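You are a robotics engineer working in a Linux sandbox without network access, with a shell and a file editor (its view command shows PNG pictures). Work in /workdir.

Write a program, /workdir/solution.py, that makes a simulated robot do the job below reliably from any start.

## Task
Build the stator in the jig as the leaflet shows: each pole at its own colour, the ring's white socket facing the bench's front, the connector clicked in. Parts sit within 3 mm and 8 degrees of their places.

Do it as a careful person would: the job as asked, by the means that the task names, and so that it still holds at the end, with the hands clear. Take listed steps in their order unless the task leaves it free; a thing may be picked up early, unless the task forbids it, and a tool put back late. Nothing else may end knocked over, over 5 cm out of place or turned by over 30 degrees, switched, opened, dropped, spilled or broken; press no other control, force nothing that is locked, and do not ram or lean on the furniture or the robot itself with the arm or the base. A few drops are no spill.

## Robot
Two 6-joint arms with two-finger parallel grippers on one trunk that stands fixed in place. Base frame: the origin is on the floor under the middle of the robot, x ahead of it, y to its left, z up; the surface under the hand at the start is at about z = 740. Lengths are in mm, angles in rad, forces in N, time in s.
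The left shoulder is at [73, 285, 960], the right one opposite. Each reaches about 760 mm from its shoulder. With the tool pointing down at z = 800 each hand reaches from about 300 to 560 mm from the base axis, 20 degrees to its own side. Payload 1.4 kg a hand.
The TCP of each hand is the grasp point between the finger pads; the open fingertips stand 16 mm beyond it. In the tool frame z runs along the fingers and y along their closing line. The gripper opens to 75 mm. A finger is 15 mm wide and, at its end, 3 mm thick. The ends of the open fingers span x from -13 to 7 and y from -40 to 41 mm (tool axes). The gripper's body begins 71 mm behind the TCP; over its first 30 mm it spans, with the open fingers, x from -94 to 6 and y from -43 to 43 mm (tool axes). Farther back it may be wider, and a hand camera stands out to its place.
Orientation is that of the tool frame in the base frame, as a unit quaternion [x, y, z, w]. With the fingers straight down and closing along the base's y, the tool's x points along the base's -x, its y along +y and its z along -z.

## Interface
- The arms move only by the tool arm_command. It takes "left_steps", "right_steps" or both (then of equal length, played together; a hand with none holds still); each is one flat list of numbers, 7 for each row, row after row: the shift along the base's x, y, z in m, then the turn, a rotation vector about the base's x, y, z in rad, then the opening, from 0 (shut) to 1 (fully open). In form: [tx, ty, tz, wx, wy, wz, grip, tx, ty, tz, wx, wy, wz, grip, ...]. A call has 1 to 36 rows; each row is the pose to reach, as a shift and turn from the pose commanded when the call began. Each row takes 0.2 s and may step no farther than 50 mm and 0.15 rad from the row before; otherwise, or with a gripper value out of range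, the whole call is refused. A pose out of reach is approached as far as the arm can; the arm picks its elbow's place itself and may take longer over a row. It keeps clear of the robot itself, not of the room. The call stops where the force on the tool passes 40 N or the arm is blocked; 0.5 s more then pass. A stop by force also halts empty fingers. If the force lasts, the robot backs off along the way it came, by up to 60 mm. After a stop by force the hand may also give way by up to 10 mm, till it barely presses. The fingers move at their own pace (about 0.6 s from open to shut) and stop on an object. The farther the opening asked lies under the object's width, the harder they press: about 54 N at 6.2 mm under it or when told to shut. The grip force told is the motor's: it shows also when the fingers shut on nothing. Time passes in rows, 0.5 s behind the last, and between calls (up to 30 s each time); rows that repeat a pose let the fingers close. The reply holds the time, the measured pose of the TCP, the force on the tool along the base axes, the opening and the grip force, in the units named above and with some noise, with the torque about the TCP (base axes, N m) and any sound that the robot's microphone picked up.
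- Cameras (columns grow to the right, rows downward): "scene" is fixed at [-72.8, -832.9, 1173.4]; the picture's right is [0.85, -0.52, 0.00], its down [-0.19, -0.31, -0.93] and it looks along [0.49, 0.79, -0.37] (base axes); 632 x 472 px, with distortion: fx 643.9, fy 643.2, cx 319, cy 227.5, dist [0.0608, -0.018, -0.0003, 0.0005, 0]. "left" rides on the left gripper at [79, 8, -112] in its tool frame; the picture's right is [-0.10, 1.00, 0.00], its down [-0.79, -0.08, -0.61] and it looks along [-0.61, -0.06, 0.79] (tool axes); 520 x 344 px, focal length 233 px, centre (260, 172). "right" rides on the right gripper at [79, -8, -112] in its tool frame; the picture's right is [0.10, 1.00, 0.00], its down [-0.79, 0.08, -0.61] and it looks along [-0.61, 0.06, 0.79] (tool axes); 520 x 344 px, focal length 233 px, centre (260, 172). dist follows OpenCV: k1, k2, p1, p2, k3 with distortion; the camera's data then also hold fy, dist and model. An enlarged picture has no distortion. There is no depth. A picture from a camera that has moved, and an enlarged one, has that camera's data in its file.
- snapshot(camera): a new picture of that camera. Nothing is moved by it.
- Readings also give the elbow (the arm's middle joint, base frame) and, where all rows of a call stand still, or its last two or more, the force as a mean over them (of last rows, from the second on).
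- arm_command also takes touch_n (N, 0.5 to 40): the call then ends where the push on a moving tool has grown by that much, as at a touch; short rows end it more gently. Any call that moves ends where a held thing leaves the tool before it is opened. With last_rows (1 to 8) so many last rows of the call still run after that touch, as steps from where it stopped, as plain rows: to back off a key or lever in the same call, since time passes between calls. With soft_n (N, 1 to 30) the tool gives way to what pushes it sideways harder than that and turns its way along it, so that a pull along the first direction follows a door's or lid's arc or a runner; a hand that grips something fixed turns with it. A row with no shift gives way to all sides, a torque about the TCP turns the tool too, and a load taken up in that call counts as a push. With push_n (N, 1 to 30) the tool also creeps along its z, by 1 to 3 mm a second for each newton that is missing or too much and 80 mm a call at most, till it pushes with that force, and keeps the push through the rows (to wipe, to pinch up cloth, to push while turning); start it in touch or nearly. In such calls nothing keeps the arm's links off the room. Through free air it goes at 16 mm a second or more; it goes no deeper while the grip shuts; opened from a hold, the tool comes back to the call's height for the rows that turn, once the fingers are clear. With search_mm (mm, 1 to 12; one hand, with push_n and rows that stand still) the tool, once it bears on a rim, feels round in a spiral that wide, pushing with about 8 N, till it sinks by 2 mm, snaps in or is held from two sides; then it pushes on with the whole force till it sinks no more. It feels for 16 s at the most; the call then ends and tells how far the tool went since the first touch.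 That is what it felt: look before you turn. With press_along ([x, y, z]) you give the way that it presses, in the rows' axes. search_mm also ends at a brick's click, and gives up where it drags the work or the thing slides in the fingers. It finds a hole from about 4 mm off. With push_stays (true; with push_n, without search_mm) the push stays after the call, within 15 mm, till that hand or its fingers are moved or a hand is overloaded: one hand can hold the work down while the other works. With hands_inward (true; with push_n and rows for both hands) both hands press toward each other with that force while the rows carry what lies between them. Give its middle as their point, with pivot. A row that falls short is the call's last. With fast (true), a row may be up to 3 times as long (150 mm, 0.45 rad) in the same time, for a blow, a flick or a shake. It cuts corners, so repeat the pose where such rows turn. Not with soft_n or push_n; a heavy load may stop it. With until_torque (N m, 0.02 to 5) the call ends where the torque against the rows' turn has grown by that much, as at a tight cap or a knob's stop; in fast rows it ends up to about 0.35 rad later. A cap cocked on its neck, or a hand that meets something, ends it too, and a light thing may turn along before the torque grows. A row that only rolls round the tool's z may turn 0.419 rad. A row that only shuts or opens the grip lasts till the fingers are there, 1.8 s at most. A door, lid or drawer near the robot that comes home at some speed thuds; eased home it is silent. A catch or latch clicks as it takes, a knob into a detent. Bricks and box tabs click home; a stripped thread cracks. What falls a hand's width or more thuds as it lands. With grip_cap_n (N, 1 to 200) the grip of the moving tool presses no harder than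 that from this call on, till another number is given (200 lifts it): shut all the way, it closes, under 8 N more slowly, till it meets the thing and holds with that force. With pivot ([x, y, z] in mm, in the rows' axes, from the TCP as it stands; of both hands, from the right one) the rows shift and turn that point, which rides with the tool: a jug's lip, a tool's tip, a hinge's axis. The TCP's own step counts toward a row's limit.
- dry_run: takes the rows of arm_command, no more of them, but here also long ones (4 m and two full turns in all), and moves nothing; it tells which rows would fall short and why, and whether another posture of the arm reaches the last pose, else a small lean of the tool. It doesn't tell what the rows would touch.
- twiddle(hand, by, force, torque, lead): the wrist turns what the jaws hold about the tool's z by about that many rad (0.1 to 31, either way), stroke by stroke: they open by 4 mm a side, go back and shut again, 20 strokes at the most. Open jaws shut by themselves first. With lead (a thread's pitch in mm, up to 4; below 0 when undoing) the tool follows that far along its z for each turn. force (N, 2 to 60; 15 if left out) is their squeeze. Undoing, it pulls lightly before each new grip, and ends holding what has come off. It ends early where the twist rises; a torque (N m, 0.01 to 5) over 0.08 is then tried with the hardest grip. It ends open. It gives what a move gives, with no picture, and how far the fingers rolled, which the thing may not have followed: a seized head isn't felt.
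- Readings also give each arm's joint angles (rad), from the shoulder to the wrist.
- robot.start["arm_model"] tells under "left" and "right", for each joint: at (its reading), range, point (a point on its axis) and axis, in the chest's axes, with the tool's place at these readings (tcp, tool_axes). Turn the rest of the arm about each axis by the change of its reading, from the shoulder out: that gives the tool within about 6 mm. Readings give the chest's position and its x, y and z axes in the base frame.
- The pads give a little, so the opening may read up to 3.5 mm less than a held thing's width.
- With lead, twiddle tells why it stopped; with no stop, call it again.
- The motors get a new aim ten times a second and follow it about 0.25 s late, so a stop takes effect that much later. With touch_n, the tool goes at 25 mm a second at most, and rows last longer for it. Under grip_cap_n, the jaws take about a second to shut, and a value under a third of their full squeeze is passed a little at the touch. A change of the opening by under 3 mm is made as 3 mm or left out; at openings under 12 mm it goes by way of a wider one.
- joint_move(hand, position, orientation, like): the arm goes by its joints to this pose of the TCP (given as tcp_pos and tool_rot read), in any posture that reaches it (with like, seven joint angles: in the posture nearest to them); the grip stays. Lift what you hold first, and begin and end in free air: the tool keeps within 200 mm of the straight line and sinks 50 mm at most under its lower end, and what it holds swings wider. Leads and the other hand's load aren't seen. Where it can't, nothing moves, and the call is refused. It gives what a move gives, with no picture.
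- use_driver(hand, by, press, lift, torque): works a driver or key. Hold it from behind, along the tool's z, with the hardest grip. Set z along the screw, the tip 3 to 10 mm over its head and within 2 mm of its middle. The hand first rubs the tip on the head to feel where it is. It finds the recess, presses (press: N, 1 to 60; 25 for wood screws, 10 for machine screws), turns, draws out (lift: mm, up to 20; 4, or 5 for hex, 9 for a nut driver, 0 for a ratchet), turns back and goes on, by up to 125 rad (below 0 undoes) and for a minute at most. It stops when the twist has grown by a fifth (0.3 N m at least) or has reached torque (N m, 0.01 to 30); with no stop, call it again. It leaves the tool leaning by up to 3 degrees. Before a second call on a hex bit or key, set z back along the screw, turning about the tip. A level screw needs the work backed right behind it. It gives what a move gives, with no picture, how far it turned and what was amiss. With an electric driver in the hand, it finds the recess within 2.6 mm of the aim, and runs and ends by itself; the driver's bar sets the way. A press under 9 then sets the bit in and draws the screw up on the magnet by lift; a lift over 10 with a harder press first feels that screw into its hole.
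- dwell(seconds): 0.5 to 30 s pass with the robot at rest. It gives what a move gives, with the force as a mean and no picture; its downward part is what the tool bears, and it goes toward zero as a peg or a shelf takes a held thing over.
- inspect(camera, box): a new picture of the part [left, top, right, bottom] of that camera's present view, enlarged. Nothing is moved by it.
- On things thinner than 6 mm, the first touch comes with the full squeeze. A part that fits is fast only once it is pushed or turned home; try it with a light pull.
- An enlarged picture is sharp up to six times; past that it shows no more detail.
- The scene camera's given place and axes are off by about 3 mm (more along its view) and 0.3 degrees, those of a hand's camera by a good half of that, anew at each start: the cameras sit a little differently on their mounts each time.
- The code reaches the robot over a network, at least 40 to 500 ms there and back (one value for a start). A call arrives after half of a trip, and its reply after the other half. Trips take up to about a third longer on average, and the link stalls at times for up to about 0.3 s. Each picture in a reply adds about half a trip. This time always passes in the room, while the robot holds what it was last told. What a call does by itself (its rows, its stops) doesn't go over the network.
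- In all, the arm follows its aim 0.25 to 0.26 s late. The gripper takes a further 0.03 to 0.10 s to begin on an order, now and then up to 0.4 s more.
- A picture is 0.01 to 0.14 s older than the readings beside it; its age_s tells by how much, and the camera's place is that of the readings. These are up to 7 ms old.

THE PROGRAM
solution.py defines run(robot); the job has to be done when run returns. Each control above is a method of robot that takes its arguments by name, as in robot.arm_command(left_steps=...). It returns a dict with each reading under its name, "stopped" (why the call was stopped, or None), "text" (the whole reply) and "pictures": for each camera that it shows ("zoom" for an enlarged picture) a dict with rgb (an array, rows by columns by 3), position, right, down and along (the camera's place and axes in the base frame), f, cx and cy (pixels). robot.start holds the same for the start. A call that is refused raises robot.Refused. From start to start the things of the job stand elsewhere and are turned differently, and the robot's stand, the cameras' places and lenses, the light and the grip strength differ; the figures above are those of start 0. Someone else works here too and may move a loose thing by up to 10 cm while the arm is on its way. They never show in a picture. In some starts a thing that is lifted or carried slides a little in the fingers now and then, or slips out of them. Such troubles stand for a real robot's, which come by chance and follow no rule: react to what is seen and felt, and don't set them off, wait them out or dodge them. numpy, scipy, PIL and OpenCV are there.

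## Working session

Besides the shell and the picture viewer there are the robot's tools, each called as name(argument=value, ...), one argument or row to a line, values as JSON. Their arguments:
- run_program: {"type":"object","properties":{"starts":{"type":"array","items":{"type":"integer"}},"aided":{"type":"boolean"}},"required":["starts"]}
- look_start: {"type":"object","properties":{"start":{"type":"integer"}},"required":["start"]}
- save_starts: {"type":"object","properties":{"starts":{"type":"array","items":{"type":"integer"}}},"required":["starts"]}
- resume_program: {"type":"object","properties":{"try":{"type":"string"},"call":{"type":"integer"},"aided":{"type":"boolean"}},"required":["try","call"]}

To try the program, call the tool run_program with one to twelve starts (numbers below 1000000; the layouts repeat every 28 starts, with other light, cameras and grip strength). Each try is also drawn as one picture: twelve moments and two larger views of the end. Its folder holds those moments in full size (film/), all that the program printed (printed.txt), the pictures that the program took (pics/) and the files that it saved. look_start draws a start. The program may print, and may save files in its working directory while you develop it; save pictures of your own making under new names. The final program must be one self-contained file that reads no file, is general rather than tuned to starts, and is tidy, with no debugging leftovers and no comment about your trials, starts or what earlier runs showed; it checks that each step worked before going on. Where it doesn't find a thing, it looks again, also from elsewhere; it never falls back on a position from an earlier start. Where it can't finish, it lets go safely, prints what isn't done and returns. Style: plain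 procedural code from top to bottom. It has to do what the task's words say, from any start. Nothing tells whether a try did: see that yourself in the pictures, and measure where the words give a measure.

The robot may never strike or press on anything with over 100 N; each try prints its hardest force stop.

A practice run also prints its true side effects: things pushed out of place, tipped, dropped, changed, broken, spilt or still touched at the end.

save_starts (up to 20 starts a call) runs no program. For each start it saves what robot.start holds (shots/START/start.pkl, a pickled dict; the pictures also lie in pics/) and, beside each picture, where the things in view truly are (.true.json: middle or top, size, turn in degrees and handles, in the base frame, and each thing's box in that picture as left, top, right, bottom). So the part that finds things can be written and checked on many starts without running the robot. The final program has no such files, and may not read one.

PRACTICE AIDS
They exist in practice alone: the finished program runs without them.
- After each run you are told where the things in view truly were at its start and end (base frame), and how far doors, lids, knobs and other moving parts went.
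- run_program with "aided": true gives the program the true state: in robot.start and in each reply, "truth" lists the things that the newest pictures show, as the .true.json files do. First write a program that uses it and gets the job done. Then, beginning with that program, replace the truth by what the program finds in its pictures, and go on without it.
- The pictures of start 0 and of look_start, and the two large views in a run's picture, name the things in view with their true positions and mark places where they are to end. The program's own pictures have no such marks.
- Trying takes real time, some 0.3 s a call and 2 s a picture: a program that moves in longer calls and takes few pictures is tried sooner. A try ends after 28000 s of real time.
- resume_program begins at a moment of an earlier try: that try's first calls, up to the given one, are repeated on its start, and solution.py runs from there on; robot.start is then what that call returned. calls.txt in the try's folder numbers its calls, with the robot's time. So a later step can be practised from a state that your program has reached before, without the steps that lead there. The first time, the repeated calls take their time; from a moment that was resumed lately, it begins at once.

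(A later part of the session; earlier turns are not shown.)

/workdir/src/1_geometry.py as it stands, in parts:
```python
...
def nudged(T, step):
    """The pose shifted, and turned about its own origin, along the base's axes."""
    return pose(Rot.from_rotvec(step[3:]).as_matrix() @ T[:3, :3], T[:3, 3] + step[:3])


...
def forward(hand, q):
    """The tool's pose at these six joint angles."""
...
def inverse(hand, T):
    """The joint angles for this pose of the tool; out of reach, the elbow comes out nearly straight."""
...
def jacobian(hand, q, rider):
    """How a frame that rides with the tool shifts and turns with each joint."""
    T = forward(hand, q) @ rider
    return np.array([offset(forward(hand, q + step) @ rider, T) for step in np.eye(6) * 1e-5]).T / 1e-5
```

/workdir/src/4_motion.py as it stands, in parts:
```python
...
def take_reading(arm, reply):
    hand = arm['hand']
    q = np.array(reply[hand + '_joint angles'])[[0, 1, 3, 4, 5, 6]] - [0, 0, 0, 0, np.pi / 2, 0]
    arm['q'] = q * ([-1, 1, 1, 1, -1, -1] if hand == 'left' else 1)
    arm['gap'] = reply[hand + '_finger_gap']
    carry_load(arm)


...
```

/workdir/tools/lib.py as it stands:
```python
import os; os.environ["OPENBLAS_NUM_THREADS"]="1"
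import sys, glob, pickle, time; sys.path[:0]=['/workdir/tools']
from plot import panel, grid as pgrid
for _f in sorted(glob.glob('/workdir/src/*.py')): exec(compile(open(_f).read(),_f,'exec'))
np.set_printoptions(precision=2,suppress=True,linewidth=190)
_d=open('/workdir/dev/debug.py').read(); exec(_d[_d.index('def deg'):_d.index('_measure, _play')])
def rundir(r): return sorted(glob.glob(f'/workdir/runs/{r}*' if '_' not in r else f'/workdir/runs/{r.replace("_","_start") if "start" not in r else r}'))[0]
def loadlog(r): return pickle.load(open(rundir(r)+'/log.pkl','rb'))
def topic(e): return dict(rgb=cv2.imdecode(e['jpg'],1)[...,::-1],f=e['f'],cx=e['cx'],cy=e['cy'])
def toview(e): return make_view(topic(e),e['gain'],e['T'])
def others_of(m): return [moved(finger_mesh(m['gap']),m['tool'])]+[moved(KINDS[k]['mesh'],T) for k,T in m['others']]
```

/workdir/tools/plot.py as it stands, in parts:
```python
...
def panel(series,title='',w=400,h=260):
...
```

View /workdir/tmp/a.png

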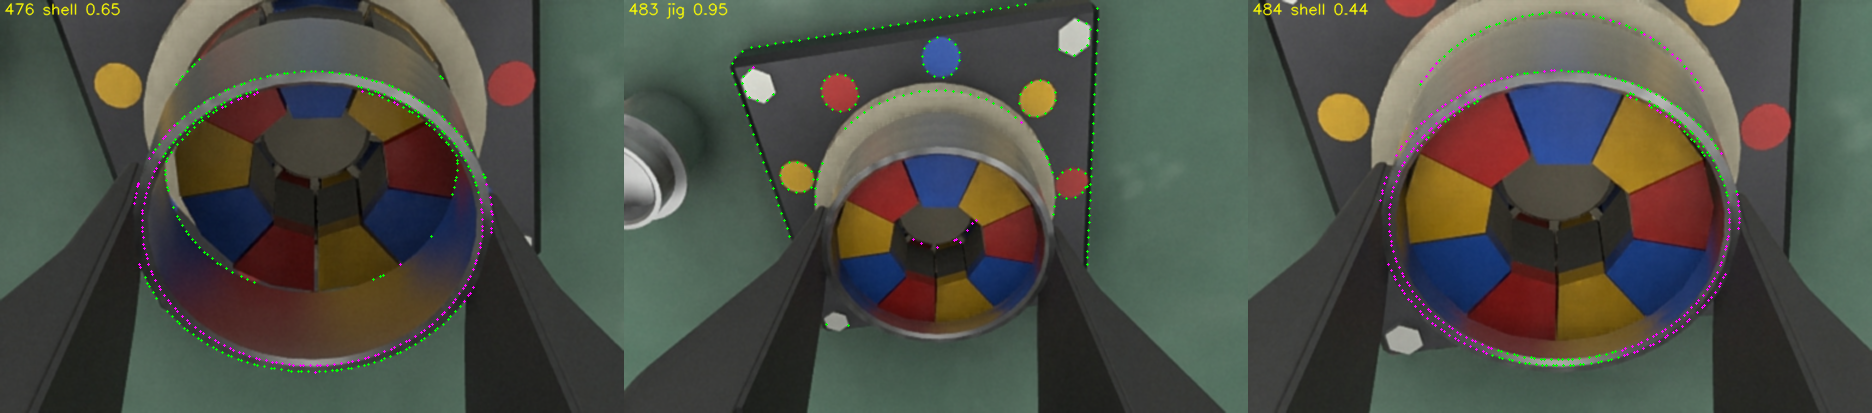

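```bash
cd /workdir && cat > tools/seg.sh <<'E'
#!/bin/bash
# run, first call, last call
f=$(ls -d /workdir/runs/$1* | head -1)/printed.txt
awk -v a=$2 -v b=$3 '{ if (match($0,/ c[0-9]+ /)) { c=substr($0,RSTART+2,RLENGTH-3)+0 } if (c>=a && c<=b) print }' $f | sed -E 's/\. / /g; s/\.\]/]/g; s/ +/ /g; s/\[ /[/g; s/array//; s/\(.in hand., /H/; s/[()]//g' | cut -c1-${4:-150}
E
chmod +x tools/seg.sh; tools/seg.sh 012 473 559 | grep -v "jig q"; tools/seg.sh 012 611 642
```

```text
SEATED c473 yellow pole True released at [0.26 -0.08 0.17 1.17 0.85 0.56] now [0.51 -0.45 -0.04 -0.03 0.13 0.3 ]
PLAN c473 blue pole [395.63 -46.46 753.27] up [0 -0.01 1 ] right seat [431.52 -119.61 754 ] effort 1.46 z [-0.18 0.19 -0.97] [-0.17 -0.19 -0.97] q [0.
 move c474 t=409.4 left rows 27 to [208.91 426.21 1003.78] err [3 -25 11 4 5 16] [-3.6 -2.55 1.96] gap 21.3
 move c475 t=414.3 right rows 20 to [398.42 -46.65 805.57] err [-3 7 -6 -6 -1 -1] [2.83 0.06 -1.57] gap 28.3
 #298 blue pole q=0.99 [-3.85 1.28 -0.71 -0.24 0.02 0.35] 
 move c477 t=416.4 right rows 5 to [389.83 -45.71 782.77] err [-2 6 10 -11 -6 1] [-1.69 -0.61 -3.93] gap 28.3
 #299 blue pole q=0.92 [-0.78 0.3 -0.46 0.22 0.32 0.12] 
 tap c479 miss [-0.27 1.35 -3.47 -0.08 -0.02 -0.31] want [0 -9 0 2 0 0] got [-3 -16 10 -6 0 0] gap 28.3
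 #300 blue pole q=0.92 [1.52 -0.63 -0.45 0.07 -0.08 -0.21] 
 move c481 t=419.7 right rows 4 to [392.2 -45 774.7] err [2 1 8 -13 0 4] [-0.22 0.62 -2.09] gap 28.3
 #301 blue pole q=0.92 [-1.77 0.26 0.41 -0.03 0.17 0.12] 
 tap c483 miss [0.78 -1.35 -2.49 0.33 0.19 -0.28] want [0 -5 0 10 -3 -5] got [-2 -3 0 7 -3 -5] gap 28.3
 #302 blue pole q=0.92 [1.03 -0.57 0.02 -0.04 -0.07 -0.18] 
 tap c485 miss [-0.28 0.11 -0.91 0.21 -0.12 0.05] want [0 0 -4 5 0 -4] got [0 0 -9 5 0 -7] gap 28.3
 #303 blue pole q=0.91 [0.24 0.14 -0.01 0 -0.05 0.01] 
 tap c487 miss [0.36 -1.37 0.89 0.5 -0.08 0.42] want [0 0 4 0 0 5] got [2 0 18 0 0 7] gap 28.3
 #304 blue pole q=0.92 [-0.76 0.32 -0.03 -0.02 0.05 0.09] 
 tap c489 miss [-1.8 4.25 -2.31 -0.53 -0.38 0.06] want [0 0 -13 0 1 -4] got [1 0 -21 -2 0 -2] gap 28.3
 #305 blue pole q=0.92 [0.2 0.95 0.24 0.08 -0.08 0.12] 
 tap c491 miss [0.92 -2.77 1.17 0.63 0.03 0.11] want [0 0 7 2 0 0] got [-1 0 0 5 0 0] gap 28.3
 #306 blue pole q=0.92 [-0.01 -0.46 0.03 0.01 0.02 -0.04] 
 tap c493 miss [0.62 -1.93 1.3 0.36 -0.04 0.09] want [0 0 6 0 0 5] got [-2 0 8 0 0 2] gap 28.3
 #307 blue pole q=0.92 [0.51 -0.76 -0.11 -0.03 0.03 -0.14] 
 move c496 t=432.2 right rows 4 to [391.7 -45.71 787.39] err [-0 3 2 -7 0 0] [0.37 0.18 -1.87] gap 13.4
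 #308 blue pole q=0.88 [0.35 0.1 -0.14 1.19 -1.19 0.14] H[-10.29, 1.04, 36.78]
 move c498 t=439.4 right rows 30 to [423.36 -116.5 824.28] err [-1 4 16 -11 2 3] [-1.85 -1.97 -4.92] gap 13.4
 #310 blue pole q=0.86 [0.04 -0.03 -0.07 -0.09 -0.1 -0.03] H[-10.31, 0.99, 36.85]
 tap c501 miss [1.7 -0.34 5.87 -0.54 0.63 0.71] want [7 -12 0 10 6 0] got [9 -10 -11 12 7 2] gap 13.4
 #312 blue pole q=0.90 [-0.03 -0.02 0.1 0.02 0.01 0.01] H[-10.25, 0.99, 36.76]
 tap c504 miss [-0.01 2.63 -1.19 -0.11 0.12 0.03] want [0 0 8 0 4 0] got [2 0 21 0 3 0] gap 13.4
 #314 blue pole q=0.89 [0.03 0.01 -0.13 -0.03 -0 0.06] H[-10.32, 0.98, 36.88]
 tap c507 miss [-1.44 -3.79 2.06 -1.32 0.33 -0.11] want [0 -9 0 -10 0 0] got [2 -5 0 -14 0 0] gap 13.4
 #316 blue pole q=0.90 [-0 -0.04 0.13 -0.03 -0.08 -0.07] H[-10.25, 0.95, 36.76]
 move c510 t=446.6 right rows 5 to [425.28 -116.3 802 ] err [1 10 -3 3 2 3] [-1.51 -0.45 -3.17] gap 13.4
 #318 blue pole q=0.89 [-0.07 0 0.01 0.03 0.19 0.09] H[-10.21, 1.01, 36.76]
 move c513 t=448.8 right rows 4 to [431.71 -118.95 800.26] err [-1 0 -0 -4 -2 1] [0.75 0.57 -0.6 ] gap 13.4
 #320 blue pole q=0.92 [0.03 -0.22 0.07 -0.46 -0.1 -0.06] H[-10.05, 0.84, 36.73]
 tap c516 miss [0.49 0.76 0.5 0 -0.39 0.16] want [0 0 0 3 0 3] got [0 0 -7 11 0 5] gap 13.4
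 #322 blue pole q=0.93 [-0.01 -0.05 0.02 -0.13 0 0.01] H[-10 , 0.81, 36.73]
 tap c519 miss [0.14 0.26 -1.66 -0.27 -0.5 0.49] want [0 3 0 0 -3 -17] got [0 5 0 0 -5 -15] gap 13.4
 #324 blue pole q=0.89 [-0.01 0.02 -0.01 0.04 0.07 0.07] H[-10 , 0.83, 36.74]
 tap c522 miss [-0.84 -0.24 0.52 -0.46 0.24 -0.45] want [0 -2 0 0 3 0] got [0 0 -2 -2 3 0] gap 13.4
 #326 blue pole q=0.91 [0.01 -0.04 0.07 -0.06 -0.1 -0.05] H[-9.97, 0.8 , 36.68]
 tap c525 miss [0.3 -0.03 -5 -0.35 -0.13 -0.46] want [0 11 0 -8 0 9] got [0 16 -16 3 0 8] gap 13.4
 #328 blue pole q=0.85 [0.34 0.29 0.43 1 -1.02 0.34] H[-10.28, 0.72, 36.14]
 tap c528 miss [0.41 1.12 -2.1 0.83 -0.35 -0.27] want [0 6 0 0 0 2] got [1 2 -1 2 0 2] gap 13.4
 #330 blue pole q=0.85 [0.13 0.06 -0.01 0.14 -0.33 -0 ] H[-10.41, 0.66, 36.12]
 tap c531 miss [0.45 1.26 -2.1 1.02 -0.5 -0.16] want [0 6 0 0 0 0] got [0 1 -2 2 0 0] gap 13.4
 #332 blue pole q=0.85 [0.07 0.03 -0 0.03 -0.15 -0.01] H[-10.47, 0.63, 36.1 ]
 tap c534 miss [0.5 1.33 -2.09 1.12 -0.61 -0.15] want [0 6 0 0 0 1] got [0 0 0 0 0 5] gap 13.4
 #334 blue pole q=0.89 [-0.01 0.01 0.08 0.07 -0.02 0.02] H[-10.45, 0.64, 36.03]
 tap c537 miss [0.34 1.28 3.27 1.22 -0.66 0.1 ] want [0 -6 0 10 0 -4] got [2 -3 0 5 0 0] gap 13.4
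 #336 blue pole q=0.87 [0.09 -0.03 -0.07 -0.09 -0.19 0.01] H[-10.51, 0.55, 36.09]
 tap c540 miss [0.18 0.53 1.93 1.13 -0.83 0.04] want [0 -4 0 5 0 -2] got [0 0 -12 12 0 0] gap 13.4
 #338 blue pole q=0.90 [0.02 -0.06 -0.1 -0.19 -0.02 0 ] H[-10.51, 0.51, 36.2 ]
 tap c543 miss [0.62 1.51 -1.11 1.03 -0.95 0.04] want [0 4 0 3 0 0] got [0 7 0 4 2 0] gap 13.4
 #340 blue pole q=0.41 [-0.07 0.77 -0.14 -1.63 -1.55 -0.33] H[-11.06, 1.07, 36.18]
 #341 blue pole q=0.87 [0.04 0.04 0 0.11 -0.08 0.04] H[-10.56, 0.5 , 36.18]
 tap c547 miss [-0.17 -0.52 1.54 0.59 -0.76 0 ] want [0 -3 0 0 0 0] got [-2 -4 0 0 0 0] gap 13.4
 #343 blue pole q=0.87 [-0.01 -0.04 0.01 -0.11 -0.01 -0.03] H[-10.53, 0.48, 36.18]
 tap c550 miss [0.15 0.23 -5 0.77 -0.9 0.03] want [0 11 0 -7 0 0] got [2 4 0 -9 0 0] gap 13.4
 #345 blue pole q=0.89 [0.05 0.03 -0.01 0.07 -0.07 0.03] H[-10.58, 0.47, 36.18]
 tap c553 miss [0.67 1.63 -3.49 1.12 -0.99 -0.01] want [0 9 0 0 0 0] got [0 9 0 0 0 0] gap 13.4
 #347 blue pole q=0.69 [0.08 -0.06 0.27 0.05 -0.29 -0.01] H[-10.51, 0.36, 35.92]
 move c557 t=474.2 right rows 5 to [430.73 -120.79 814.88] err [-1 5 -4 2 2 -1] [0.27 -0.73 -0.96] gap 21.3
 #349 blue pole q=0.99 [-0.5 -0.04 -0.42 0 -0.01 -1.65] 
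SEATED c559 blue pole True released at [0.34 0.25 3.27 -0.85 1 0.01] now [0.35 0.36 -0.42 -0.01 0.01 -1.65]
PLAN c559 blue pole [261.08 4.79 755.94] up [0.01 0.01 1 ] right seat [465.76 -126.33 754 ] effort 1.99 z [-0.13 0.32 -0.94] [0.11 -0.32 -0.94] q [0.4
SEATED c611 blue pole True released at [0.3 0.08 4.04 0.01 1.51 -0.09] now [-0.5 0.75 0.98 -0.6 0.09 0.1 ]
PLAN c611 blue pole [360.76 66.24 753.41] up [-0 -0.01 1 ] left seat [442.82 -152.63 754 ] effort 4.71 z [0.24 -0.44 -0.87] [0.49 -0.1 -0.87] q [-0.96
 move c612 t=530.1 right rows 21 to [222.1 -421.2 1006.79] err [-2 -9 -6 9 -4 3] [-0.76 1.12 3.19] gap 21.3
 move c613 t=535.4 left rows 22 to [355.49 70.05 803.73] err [-6 6 4 -2 1 1] [-3.15 -0.52 -3.13] gap 28.3
 #379 blue pole q=0.93 [-10.23 -3.49 -1.65 -0.8 -0.04 -0.27] 
 move c615 t=537.5 left rows 5 to [347.24 66.86 784.16] err [-5 5 -3 3 -4 -3] [-1.23 -0.57 -1.42] gap 28.3
 #380 blue pole q=0.91 [0.54 -0.09 0.11 0.13 -0.04 0.15] 
 move c617 t=539.1 left rows 3 to [347.81 66.43 774.42] err [-4 9 -3 -1 0 -1] [-1.16 -0.81 -2.29] gap 28.3
 #381 blue pole q=0.91 [-0.58 -0.06 -0.28 0.09 0.07 -0.06] 
 tap c619 miss [0.28 0.92 -2.04 -0.15 -0.16 -0.1 ] want [0 -7 0 5 -5 0] got [0 -24 0 3 -7 0] gap 28.3
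 #382 blue pole q=0.92 [-0.18 -0.06 -0.6 -0.02 0.05 -0.04] 
 tap c621 miss [3.41 -2.03 6.62 0.73 0.78 0.12] want [0 18 0 2 2 0] got [2 24 0 11 3 0] gap 28.3
 #383 blue pole q=0.91 [0.12 0.71 0.36 0.03 0.08 0.18] 
 tap c623 miss [-2.79 1.3 -2.95 -0.2 -0.92 -0.02] want [0 -7 0 -7 0 0] got [-2 -17 0 -11 -1 0] gap 28.3
 #384 blue pole q=0.93 [-0.02 -0.54 -0.43 0.02 -0.07 -0.22] 
 tap c625 miss [2.41 -0.99 4.26 0.45 0.5 0.11] want [0 11 0 2 0 2] got [2 17 0 2 0 2] gap 28.3
 #385 blue pole q=0.92 [0.65 0.31 0.94 -0.06 -0.04 0.19] 
 tap c627 miss [-1.32 0.53 -2.78 0.05 -0.56 -0.07] want [0 -8 0 0 0 -3] got [0 -17 0 0 0 -4] gap 28.3
 #386 blue pole q=0.92 [-0.38 0.34 -0.92 0.05 0.09 0.01] 
 tap c629 miss [2.13 -0.81 4.08 0.4 0.41 0.12] want [0 12 0 0 0 2] got [-2 30 0 0 1 0] gap 28.3
 #387 blue pole q=0.91 [-0.48 -0.89 0.74 -0.01 -0.01 -0.05] 
 move c631 t=549.5 left rows 3 to [349.16 65.74 778.31] err [-2 -4 -1 -1 -1 -1] [0.97 -1.24 1.78] gap 28.3
 #388 blue pole q=0.92 [0.25 0.26 -0.35 0 -0.06 -0.01] 
 tap c633 miss [1.74 0.04 2.16 0.12 0.28 -0.01] want [0 5 0 2 -4 0] got [0 14 0 2 -7 0] gap 28.3
 #389 blue pole q=0.92 [-0.15 0.13 0.23 0.03 0.01 -0.01] 
 tap c635 miss [-1.49 0.15 -3.25 0.06 -0.67 0.19] want [0 -9 0 0 0 -10] got [0 -23 0 0 0 -10] gap 28.3
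 #390 blue pole q=0.92 [-0.08 0.25 -0.67 0.06 0.01 -0.11] 
 tap c637 miss [2.82 -1.22 5.47 0.3 0.58 0.79] want [0 15 0 0 0 3] got [0 20 0 0 2 3] gap 28.3
 #391 blue pole q=0.91 [-0.27 -0.43 0.33 -0.07 0.08 0.1 ] 
 tap c639 miss [-0.82 0.19 -1.83 -0.08 -0.45 0.49] want [0 -5 0 0 0 -2] got [-2 -16 0 0 -2 -3] gap 28.3
 #392 blue pole q=0.91 [0.11 -0.08 0.02 0.05 -0.08 -0.16] 
 move c641 t=557.4 left rows 5 to [353.33 62.24 803.36] err [0 -4 -6 -9 2 0] [3.93 -3.35 3.59] gap 28.3
 #393 blue pole q=0.91 [1 0.14 0.27 -0.2 -0.03 0.12] 
PLAN c642 blue pole [351.05 62.89 751.51] up [0 0 1] left seat [442.82 -152.63 754 ] effort 4.7 z [0.24 -0.44 -0.87] [0.49 -0.1 -0.87] q [-0.96 1.22 0
```

```bash
cd /workdir && cat > tmp/t.py <<'E'
exec(open('tools/lib.py').read())
L=loadlog(sys.argv[1]); P=[e for e in L if e['kind']=='play']
ims=[]
for h in ('left','right'):
    T=[e for e in P if e['hand']==h and len(e['aims'])==4 and np.abs(e['aims'][1]-e['aims'][0]).max()>1e-3]
    A=[e for e in P if e['hand']==h]
    for j in (1,2,3):
        X=[];Y=[];C=[]
        for e in T:
            s=e['aims'][1]-e['q0']
            if abs(s[j])>1e-4: X.append((s[j]+e['rest'][j])*1e3); Y.append((e['q']-e['q0'])[j]*1e3); C.append(np.abs(np.delete(s[1:4],j-1)).max()>1e-4)
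        X,Y,C=map(np.array,(X,Y,C))
        ims.append(panel([(X[~C],Y[~C],'.'),(X[C],Y[C],'.')],f'{h} j{j+1} got vs lead (blue: with others)'))
    ims.append(panel([([e['call'] for e in A],[e['rest'][j]*1e3 for e in A]) for j in range(6)],h+' rest'))
pgrid(ims,4,'tmp/a.png')
E
python3 tmp/t.py 012
```

```text
(no output)
```

View /workdir/tmp/a.png

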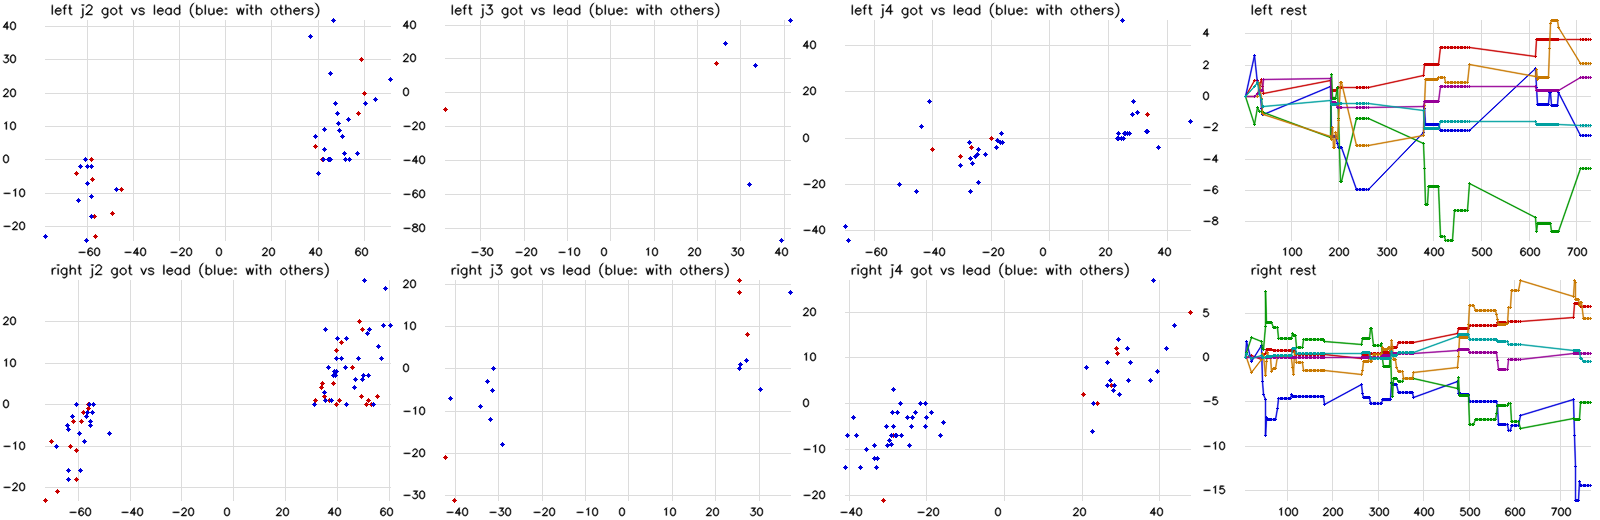

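```bash
cd /workdir && cat > tmp/t2.py <<'E'
exec(open('tools/lib.py').read())
ims=[]
for run in ('007_start56','008_start84'):
    L=[e for e in loadlog(run) if e['kind']=='move' and e['hand']=='right']
    X=[];Y=[]
    for e in L:
        arm=dict(hand='right',load=None); take_reading(arm,e['r']); q=arm['q']
        J=jacobian('right',q,np.eye(4)); w=np.r_[np.array(e['r']['right_ft_force'])/1000,e['r']['right_moment']]
        X.append((inverse('right',e['cmd'])-q)*1e3); Y.append(-J.T@w)
    X,Y=np.array(X),np.array(Y)
    for j in range(6): ims.append(panel([(X[:,j],Y[:,j],'.')],f'{run} j{j+1} torque vs lead',w=300,h=220))
pgrid(ims,6,'tmp/a.png')
E
python3 tmp/t2.py; grep -h -A12 -m1 "dry" runs/00[23]*/printed.txt | cut -c1-400 | head -30
```

```text
(no output)
```

View /workdir/tmp/a.png

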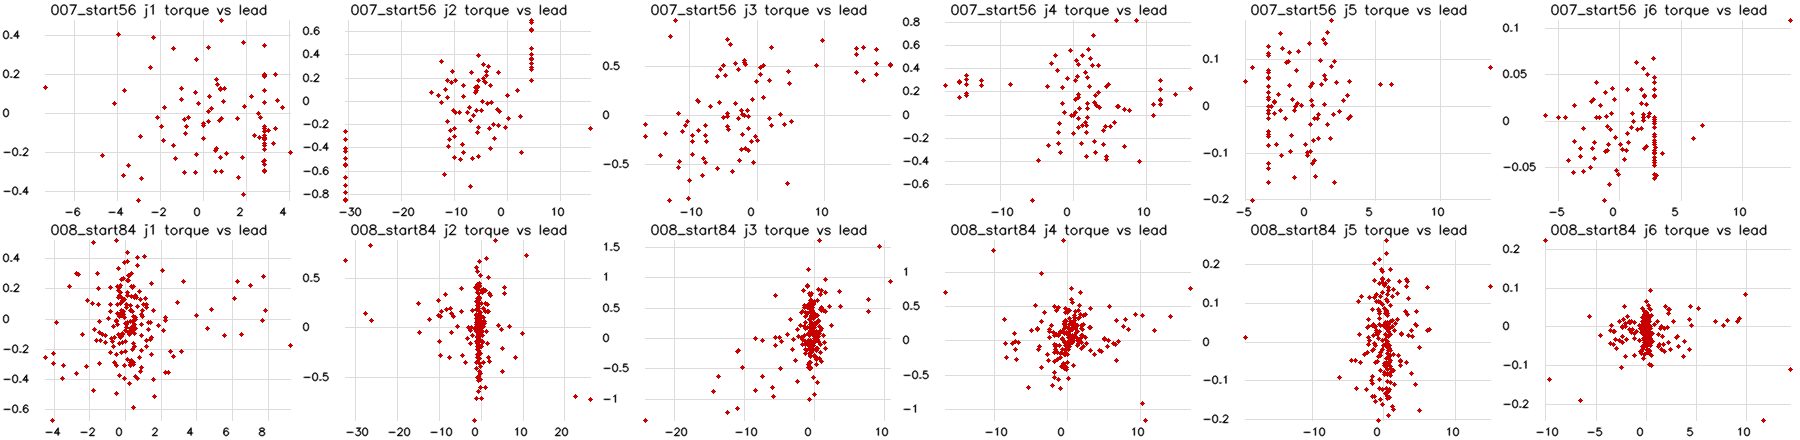

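```bash
cd /workdir && cat > tools/tapfit.py <<'E'
exec(open('tools/lib.py').read())
from scipy.optimize import least_squares
ims=[]
for spec in sys.argv[1:]:
    run,h,a,b=spec.split(',')
    L=loadlog(run); P=[e for e in L if e['kind']=='play']
    T=[e for e in P if e['hand']==h and int(a)<e['call']<int(b) and len(e['aims'])==4 and np.abs(e['aims'][1]-e['aims'][0]).max()>1e-3]
    F=[forward(h,e['aims'][1]+e.get('rest',0)) for e in T]; Q=np.array([e['q0'] for e in T]); G=np.array([e['q']-e['q0'] for e in T])*1e3
    def lead(x): return (np.array([inverse(h,nudged(f,x[:6]*[1,1,1,1e-3,1e-3,1e-3])) for f in F])-Q)*1e3
    k0=np.array([[18, 36, 25, 17, 18, 15], [18, 44, 25, 17, 18, 15]]); g0=np.array([1.0, 0.72, 0.9, 0.58, 0.62, 0.57])
    def pred(x):
        s=lead(x); k=k0+x[6:18].reshape(2,6)
        return (g0+x[18:]*.03)*(np.logaddexp(0,s-k[0])-np.logaddexp(0,-s-k[1]))
    r=least_squares(lambda x:np.r_[(pred(x)-G).ravel(),x*0.1],np.zeros(24),loss='soft_l1',f_scale=2)
    print(spec,len(T),'offset',r.x[:6],'kick',(k0+r.x[6:18].reshape(2,6)).round().tolist(),'give',g0+r.x[18:]*.03,'rms',np.std(pred(r.x)-G,0),'before',np.std(pred(r.x*0)-G,0))
    S=lead(r.x)
    for j in range(6): ims.append(panel([(S[:,j],G[:,j],'.'),(S[:,j],pred(r.x)[:,j],'.')],f'{spec} j{j+1}',w=300,h=220))
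pgrid(ims,6,'tmp/a.png')
E
python3 tools/tapfit.py 012,left,0,999 012,right,0,323 012,right,323,999
```

```text
012,left,0,999 58 offset [-0.1  -0.83 -0.09  0.09 -0.29  0.18] kick [[18.0, 36.0, 25.0, 17.0, 18.0, 15.0], [18.0, 44.0, 25.0, 17.0, 18.0, 15.0]] give [1.   0.71 0.9  0.57 0.62 0.57] rms [ 1.84  9.66 21.01  9.81  1.67  2.51] before [ 1.91 10.13 22.4  10.57  1.8   2.58]
012,right,0,323 43 offset [ 0.97  1.11  8.1   7.69 -8.17  8.99] kick [[22.0, 26.0, 26.0, 33.0, 12.0, 6.0], [19.0, 70.0, 33.0, 11.0, 20.0, 25.0]] give [1.22 1.19 3.93 0.76 0.44 0.51] rms [1.31 4.22 2.46 2.62 1.29 1.43] before [1.43 5.96 3.54 2.85 1.15 1.57]
012,right,323,999 57 offset [  1.79  -4.22   3.16   0.18  -7.76 -13.16] kick [[11.0, 20.0, 37.0, 10.0, 22.0, 20.0], [25.0, 71.0, 11.0, 13.0, 17.0, 15.0]] give [1.01 1.31 1.23 0.42 0.53 0.6 ] rms [1.24 4.54 5.24 4.34 0.95 1.63] before [1.36 5.4  6.05 4.24 1.61 1.76]
```

View /workdir/tmp/a.png

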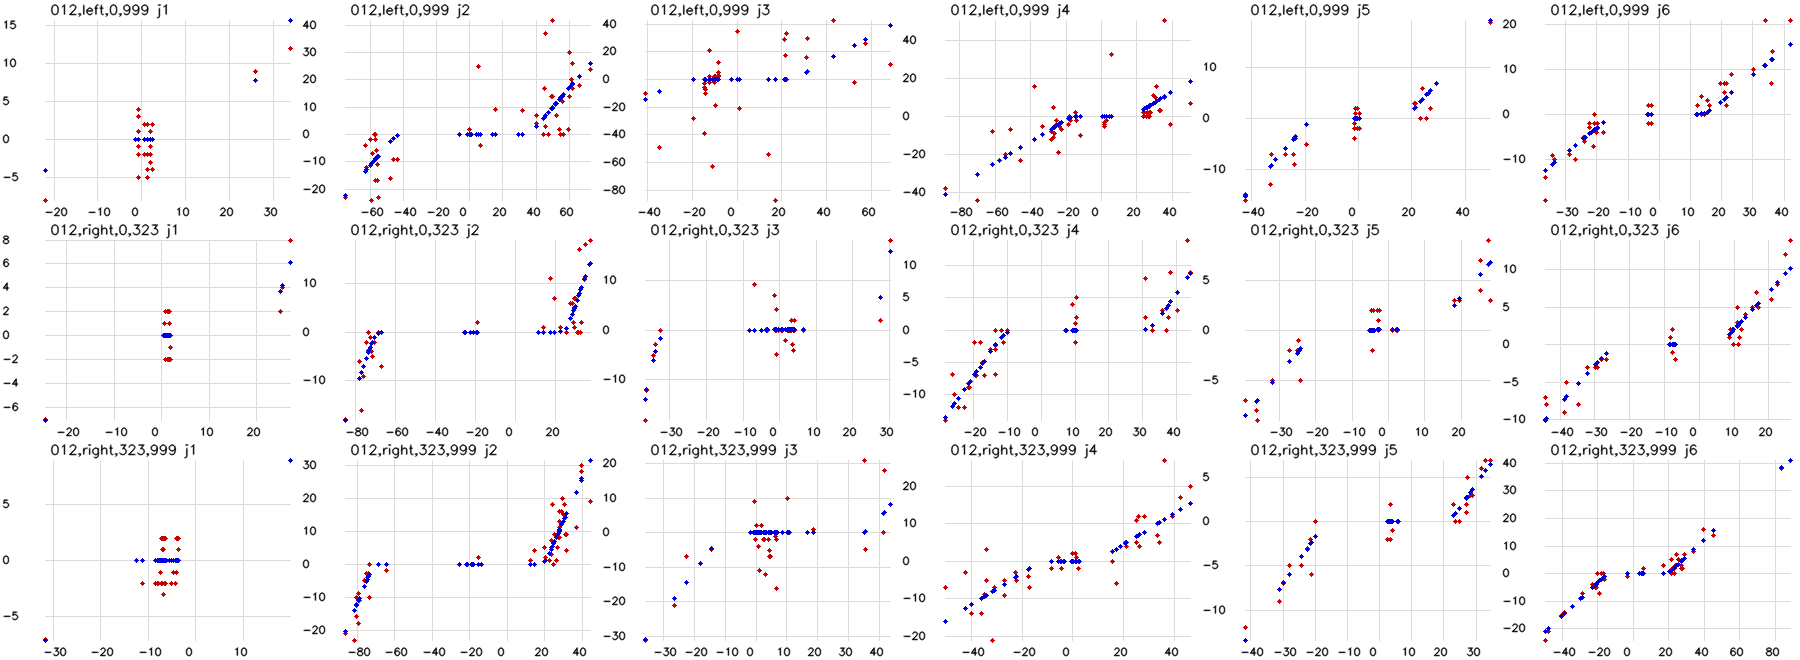

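```bash
cd /workdir && ls && wc -l src/* dev/* && cat src/1_geometry.py src/2_shapes.py
```

```text
dev
mk.sh
pics
runs
shots
solution.py
src
start0
tmp
tools
  103 src/1_geometry.py
  143 src/2_shapes.py
  191 src/3_pictures.py
  140 src/4_motion.py
  110 src/5_looking.py
  104 src/6_finding.py
  176 src/7_planning.py
   96 src/8_survey.py
  167 src/9_handling.py
   17 src/a_job.py
   83 dev/debug.py
   22 dev/e10.py
   22 dev/e11.py
   16 dev/e9.py
   36 dev/exp.py
   46 dev/kin.py
   58 dev/shapes0.py
  247 dev/vis.py
 1777 total
"""Builds the nine-pole stator in its jig, guided by the hand cameras.

Each part is located by drawing a model of it onto enlarged pictures. The arms are soft and their joints stick, so
the last millimetres of every approach are made in small taps, with a new look after each. Lengths are in mm.
"""
import itertools

import cv2
import numpy as np
from scipy.spatial.transform import Rotation as Rot

BENCH_Z = 740.0
UP = np.array([0.0, 0.0, 1.0])


# ---------------------------------------------------------------- poses and kinematics

SHOULDERS = {'left': np.array([60.0, 300.0, 960.0]), 'right': np.array([60.0, -300.0, 960.0])}
SHOULDER_OUT, UPPER_ARM, FOREARM, WRIST_LINK = 20.0, 264.0, 252.24, 74.0
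STRAIGHT_ELBOW = 0.24017
WRIST = np.array([-44.0, 0.0, -166.3])
LIMITS = np.array([[-1.7, -1.536, 0.035, -1.536, -1.536, -2.059], [1.7, 2.059, 3.054, 1.536, 1.536, 2.059]])


def rx(a):
    c, s = np.cos(a), np.sin(a)
    return np.array([[1, 0, 0], [0, c, -s], [0, s, c]])


def ry(a):
    c, s = np.cos(a), np.sin(a)
    return np.array([[c, 0, s], [0, 1, 0], [-s, 0, c]])


def rz(a):
    c, s = np.cos(a), np.sin(a)
    return np.array([[c, -s, 0], [s, c, 0], [0, 0, 1]])


def pose(R, p=(0, 0, 0)):
    T = np.eye(4)
    T[:3, :3], T[:3, 3] = R, p
    return T


def shift(x=0.0, y=0.0, z=0.0):
    return pose(np.eye(3), (x, y, z))


def inv(T):
    return pose(T[:3, :3].T, -T[:3, :3].T @ T[:3, 3])


def apply(T, points):
    return np.asarray(points) @ T[:3, :3].T + T[:3, 3]


def nudged(T, step):
    """The pose shifted, and turned about its own origin, along the base's axes."""
    return pose(Rot.from_rotvec(step[3:]).as_matrix() @ T[:3, :3], T[:3, 3] + step[:3])


def offset(A, B):
    """The step that takes pose B to pose A."""
    return np.r_[A[:3, 3] - B[:3, 3], Rot.from_matrix(A[:3, :3] @ B[:3, :3].T).as_rotvec()]


def apart(A, B):
    """The level distance between two poses."""
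    return float(np.hypot(*(A - B)[:2, 3]))


def forward(hand, q):
    """The tool's pose at these six joint angles."""
    pitch = np.cumsum(q[1:4]) - [0, STRAIGHT_ELBOW, 0]
    links = np.array([UPPER_ARM, FOREARM, WRIST_LINK])
    wrist = rz(q[0]) @ [SHOULDER_OUT + links @ np.sin(pitch), 0, links @ np.cos(pitch)]
    R = rz(q[0]) @ ry(pitch[2]) @ rx(q[4]) @ rz(q[5])
    return pose(R, SHOULDERS[hand] + wrist - R @ WRIST)


def inverse(hand, T):
    """The joint angles for this pose of the tool; out of reach, the elbow comes out nearly straight."""
    wrist = apply(T, WRIST) - SHOULDERS[hand]
    swing = np.arctan2(wrist[1], wrist[0])
    R = rz(-swing) @ T[:3, :3]
    pitch = np.arctan2(R[0, 2], R[2, 2]) % (2 * np.pi)
    out = np.hypot(wrist[0], wrist[1]) - SHOULDER_OUT - WRIST_LINK * np.sin(pitch)
    up = wrist[2] - WRIST_LINK * np.cos(pitch)
    cosine = (out ** 2 + up ** 2 - UPPER_ARM ** 2 - FOREARM ** 2) / (2 * UPPER_ARM * FOREARM)
    bend = np.arccos(min(max(cosine, -1), 0.995))
    lean = np.arctan2(out, up) - np.arctan2(FOREARM * np.sin(bend), UPPER_ARM + FOREARM * np.cos(bend))
    elbow = bend + STRAIGHT_ELBOW
    return np.array([swing, lean, elbow, pitch - lean - elbow,
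                     np.arctan2(-R[1, 2], np.hypot(R[1, 0], R[1, 1])), np.arctan2(R[1, 0], R[1, 1])])


def jacobian(hand, q, rider):
    """How a frame that rides with the tool shifts and turns with each joint."""
    T = forward(hand, q) @ rider
    return np.array([offset(forward(hand, q + step) @ rider, T) for step in np.eye(6) * 1e-5]).T / 1e-5


# ---------------------------------------------------------------- shapes

RED, YELLOW, BLUE, ORANGE, LIGHT, DARK, PLAIN, BENCH = range(8)


def loft(rings, paints):
    """A mesh through closed outlines, listed from below; one paint for each band between two of them."""
    a = np.array(rings, float)
    b = np.roll(a, -1, 1)
    normal = np.cross(b[1:] - a[:-1], a[1:] - b[:-1])
    normal /= np.linalg.norm(normal, axis=2, keepdims=True) + 1e-12
    paint = np.repeat(np.array(paints)[:, None], a.shape[1], 1)
    upright = np.stack([a[:-1], a[1:], normal, np.roll(normal, 1, 1)], 2).reshape(-1, 4, 3)
    level = np.stack([a[1:-1], b[1:-1], normal[:-1], normal[1:]], 2).reshape(-1, 4, 3)
    return {'faces': np.concatenate([np.stack(t, 2).reshape(-1, 3, 3)
                                     for t in ((a[:-1], b[:-1], b[1:]), (a[:-1], b[1:], a[1:]))]),
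            'normals': np.tile(normal.reshape(-1, 3), (2, 1)),
            'paints': np.tile(paint.ravel(), 2),
            'edges': np.concatenate([upright, level]),
            'seams': np.r_[np.zeros(len(upright), bool), (paint[:-1] != paint[1:]).ravel()]}


def joined(meshes):
    return {key: np.concatenate([m[key] for m in meshes]) for key in meshes[0]}


def moved(mesh, T):
    edges = mesh['edges'] @ T[:3, :3].T
    edges[:, :2] += T[:3, 3]
    return dict(mesh, faces=apply(T, mesh['faces']), normals=mesh['normals'] @ T[:3, :3].T, edges=edges)


def turned(profile, paints, sides=36):
    """A solid of revolution from (radius, height) points."""
    a = np.arange(sides) * 2 * np.pi / sides
    return loft([np.c_[r * np.cos(a), r * np.sin(a), np.full(sides, z)] for r, z in profile], paints)


def stacked(levels, paint, top=None):
    """A closed solid through (outline, height) levels."""
    rings = [np.c_[outline, np.full(len(outline), z)] for outline, z in levels]
    ends = [np.tile(r.mean(0), (len(r), 1)) for r in (rings[0], rings[-1])]
    return loft([ends[0]] + rings + [ends[1]], [paint] * len(rings) + [paint if top is None else top])


def oblong(x0, x1, y0, y1):
    return [(x0, y0), (x1, y0), (x1, y1), (x0, y1)]


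def block(x0, x1, y0, y1, z0, z1, bevel, paint, top=None):
    def outline(inset, c):
        a, b, d, e = x0 + inset, x1 - inset, y0 + inset, y1 - inset
        return [(a + c, d), (b - c, d), (b, d + c), (b, e - c), (b - c, e), (a + c, e), (a, e - c), (a, d + c)]
    small, full = outline(bevel, 0.01), outline(0, bevel)
    return stacked([(small, z0), (full, z0 + bevel), (full, z1 - bevel), (small, z1)], paint, top)


def pocket(k):
    """The pose of a pole in the jig's k-th pocket, counted from the front; its colour is k % 3."""
    return pose(rz(np.radians(180 + 40 * k))) @ shift(20.15)


def jig_mesh():
    meshes = [block(-48.6, 48.6, -48.6, 48.6, -15, 0, 2, DARK),
              turned([(35.8, 0), (35.8, 7), (29, 7), (27.77, 5.5), (27.77, 0), (0, 0.02)], [LIGHT] * 4 + [DARK]),
              turned([(12.34, 0.03), (12.33, 0.03), (12.33, 5.5), (11.12, 7), (0, 7)], [DARK] + [LIGHT] * 3)]
    divider = stacked([(oblong(11, 29, -w, w), z) for w, z in ((1.02, 0.04), (1.02, 5.7), (0.73, 6))], LIGHT)
    for k in range(9):
        meshes.append(moved(turned([(4.96, 0), (4.96, 0.3), (0, 0.3)], [k % 3] * 2, 24), pocket(k) @ shift(22)))
        meshes.append(moved(divider, pose(rz(np.radians(40 * k)))))
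    for x, y in itertools.product((-41.75, 41.75), repeat=2):
        meshes.append(moved(turned([(4.5, 0), (4.5, 1.5), (0, 1.5)], [PLAIN, LIGHT], 6), pose(rz(np.pi / 2), (x, y, 0))))
    return joined(meshes)


def pole_mesh(paint):
    head = [(-7.42, -4.4), (5.45, -9.07), (7, 0), (5.45, 9.07), (-7.42, 4.4)]
    foot = [(-7.11, -3.31), (5.7, -7.96), (6.95, 0), (5.7, 7.96), (-7.11, 3.31)]
    return joined([stacked([(foot, 0), (foot, 7)], paint), stacked([(head, 7), (head, 21.94)], PLAIN),
                   stacked([(head, 21.94), (head, 26)], paint)])


def shell_mesh():
    return turned([(28.9, 0), (30.5, 0), (30.5, 23), (28.9, 23), (28, 22), (28, 1), (28.9, 0)],
                  [PLAIN, PLAIN, LIGHT, PLAIN, PLAIN, PLAIN], 48)


def ring_mesh():
    tracks = [(r + side, 12.2) for r in (25.09, 22.09, 19.09) for side in (0.66, -0.66)]
    body = turned([(13.16, 0), (26.5, 0), (27.5, 1), (27.5, 12), *tracks, (14.2, 12), (13.16, 10.9), (13.16, 0),
                   (13.26, 0)], [DARK] * 3 + [DARK, ORANGE] * 3 + [DARK] * 4, 40)
    walls = [(2.35, 4.62, -6.75, 6.75), (-4.62, -2.35, -6.75, 6.75), (-4.62, 4.62, 6.35, 8.62),
             (-4.62, 4.62, -8.62, -6.35)]
    return joined([body] + [moved(block(*wall, -1, 6, 0.4, LIGHT), SOCKET) for wall in walls])


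def can_mesh():
    return turned([(0, 0), (11.5, 0), (12.5, 1.2), (12.5, 26), (15.5, 26), (15.5, 28), (12.5, 28), (12.5, 38),
                   (11.3, 38), (10.3, 37), (10.3, 28), (0, 28)], [PLAIN] * 5 + [LIGHT, PLAIN, LIGHT] + [PLAIN] * 3)


def connector_mesh():
    return joined([block(-2, 2, -6, 6, 0, 6, 0.4, YELLOW), block(-4.5, 4.5, -8.5, 8.5, 5, 20, 1, ORANGE)])


def finger_mesh(gap):
    return joined([stacked([(oblong(back, 6, *sorted((side * gap / 2, side * (gap / 2 + thick)))), z)
                            for z, back, thick in FINGER], DARK) for side in (1, -1)])


# A finger in the tool's frame: z, the x of its slanted back edge, and its thickness. Its front edge is at x = 6.
FINGER = np.array([(-38, -70, 18), (-14, -36, 8), (0, -22, 5.5), (16, -6.5, 3)])
SOCKET = shift(-21.82, 0, 12)
POLES = ('red pole', 'yellow pole', 'blue pole')
KINDS = {'jig': {'mesh': jig_mesh(), 'radius': 56, 'height': 7, 'count': 1},
         **{name: {'mesh': pole_mesh(k), 'radius': 10.6, 'height': 26, 'count': 3} for k, name in enumerate(POLES)},
         'shell': {'mesh': shell_mesh(), 'radius': 30.5, 'height': 23, 'count': 1},
         'ring': {'mesh': ring_mesh(), 'radius': 27.5, 'height': 12, 'count': 1},
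         'can': {'mesh': can_mesh(), 'radius': 12.5, 'height': 38, 'count': 1},
         'connector': {'mesh': connector_mesh(), 'radius': 9.6, 'height': 20, 'count': 1}}


def rest_way(up, axes, point, depth, width, raised=0):
    """One way for a thing to rest, in its own axes, and how it is then gripped: along one of the axes,
    to this depth under the point."""
    return {'up': up, 'axes': axes, 'point': np.array(point), 'depth': depth, 'width': width, 'raised': raised}


ROUND = [rz(a)[0] for a in np.radians(range(0, 180, 15))]
LYING_POLE = ([rest_way((0.341, 0.94 * s, 0), [(0.986, -0.168 * s, 0)], (0.2, 4.6 * s, 19), 8, 15) for s in (1, -1)]
              + [rest_way((-0.986, 0.168 * s, 0), [(0.168 * s, 0.986, 0)], (-3, 1.4 * s, 19), 8.7, 17) for s in (1, -1)]
              + [rest_way((1, 0, 0), [(0, 1, 0)], (7, 0, 19), 9, 18)])
RESTS = {'jig': [rest_way(UP, [], (0, 0, 0), 0, 0, raised=-1)],
         **{name: [rest_way(UP, [(1, 0, 0)], (-0.2, 0, 26), depth, 14.4)] + LYING_POLE
            for name, depth in zip(POLES, (8, 5, 5))},
         'shell': [rest_way(UP, ROUND, (0, 0, 23), 12, 61)],
         'ring': [rest_way(UP, ROUND, (0, 0, 12), 7.5, 55)],
         'can': [rest_way(UP, ROUND, (0, 0, 38), 8, 25), rest_way((0.993, 0, 0.12), [(0, 1, 0)], (5, 0, 27.6), 11, 31)],
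         'connector': [rest_way(UP, [(0, 1, 0)], (0, 0, 20), 9, 17, raised=4),
                       rest_way((1, 0, 0), [(0, 1, 0)], (4.5, 0, 14.5), 7.5, 17),
                       rest_way((0, 1, 0), [(1, 0, 0)], (0, 8.5, 14), 11, 9)]}
```

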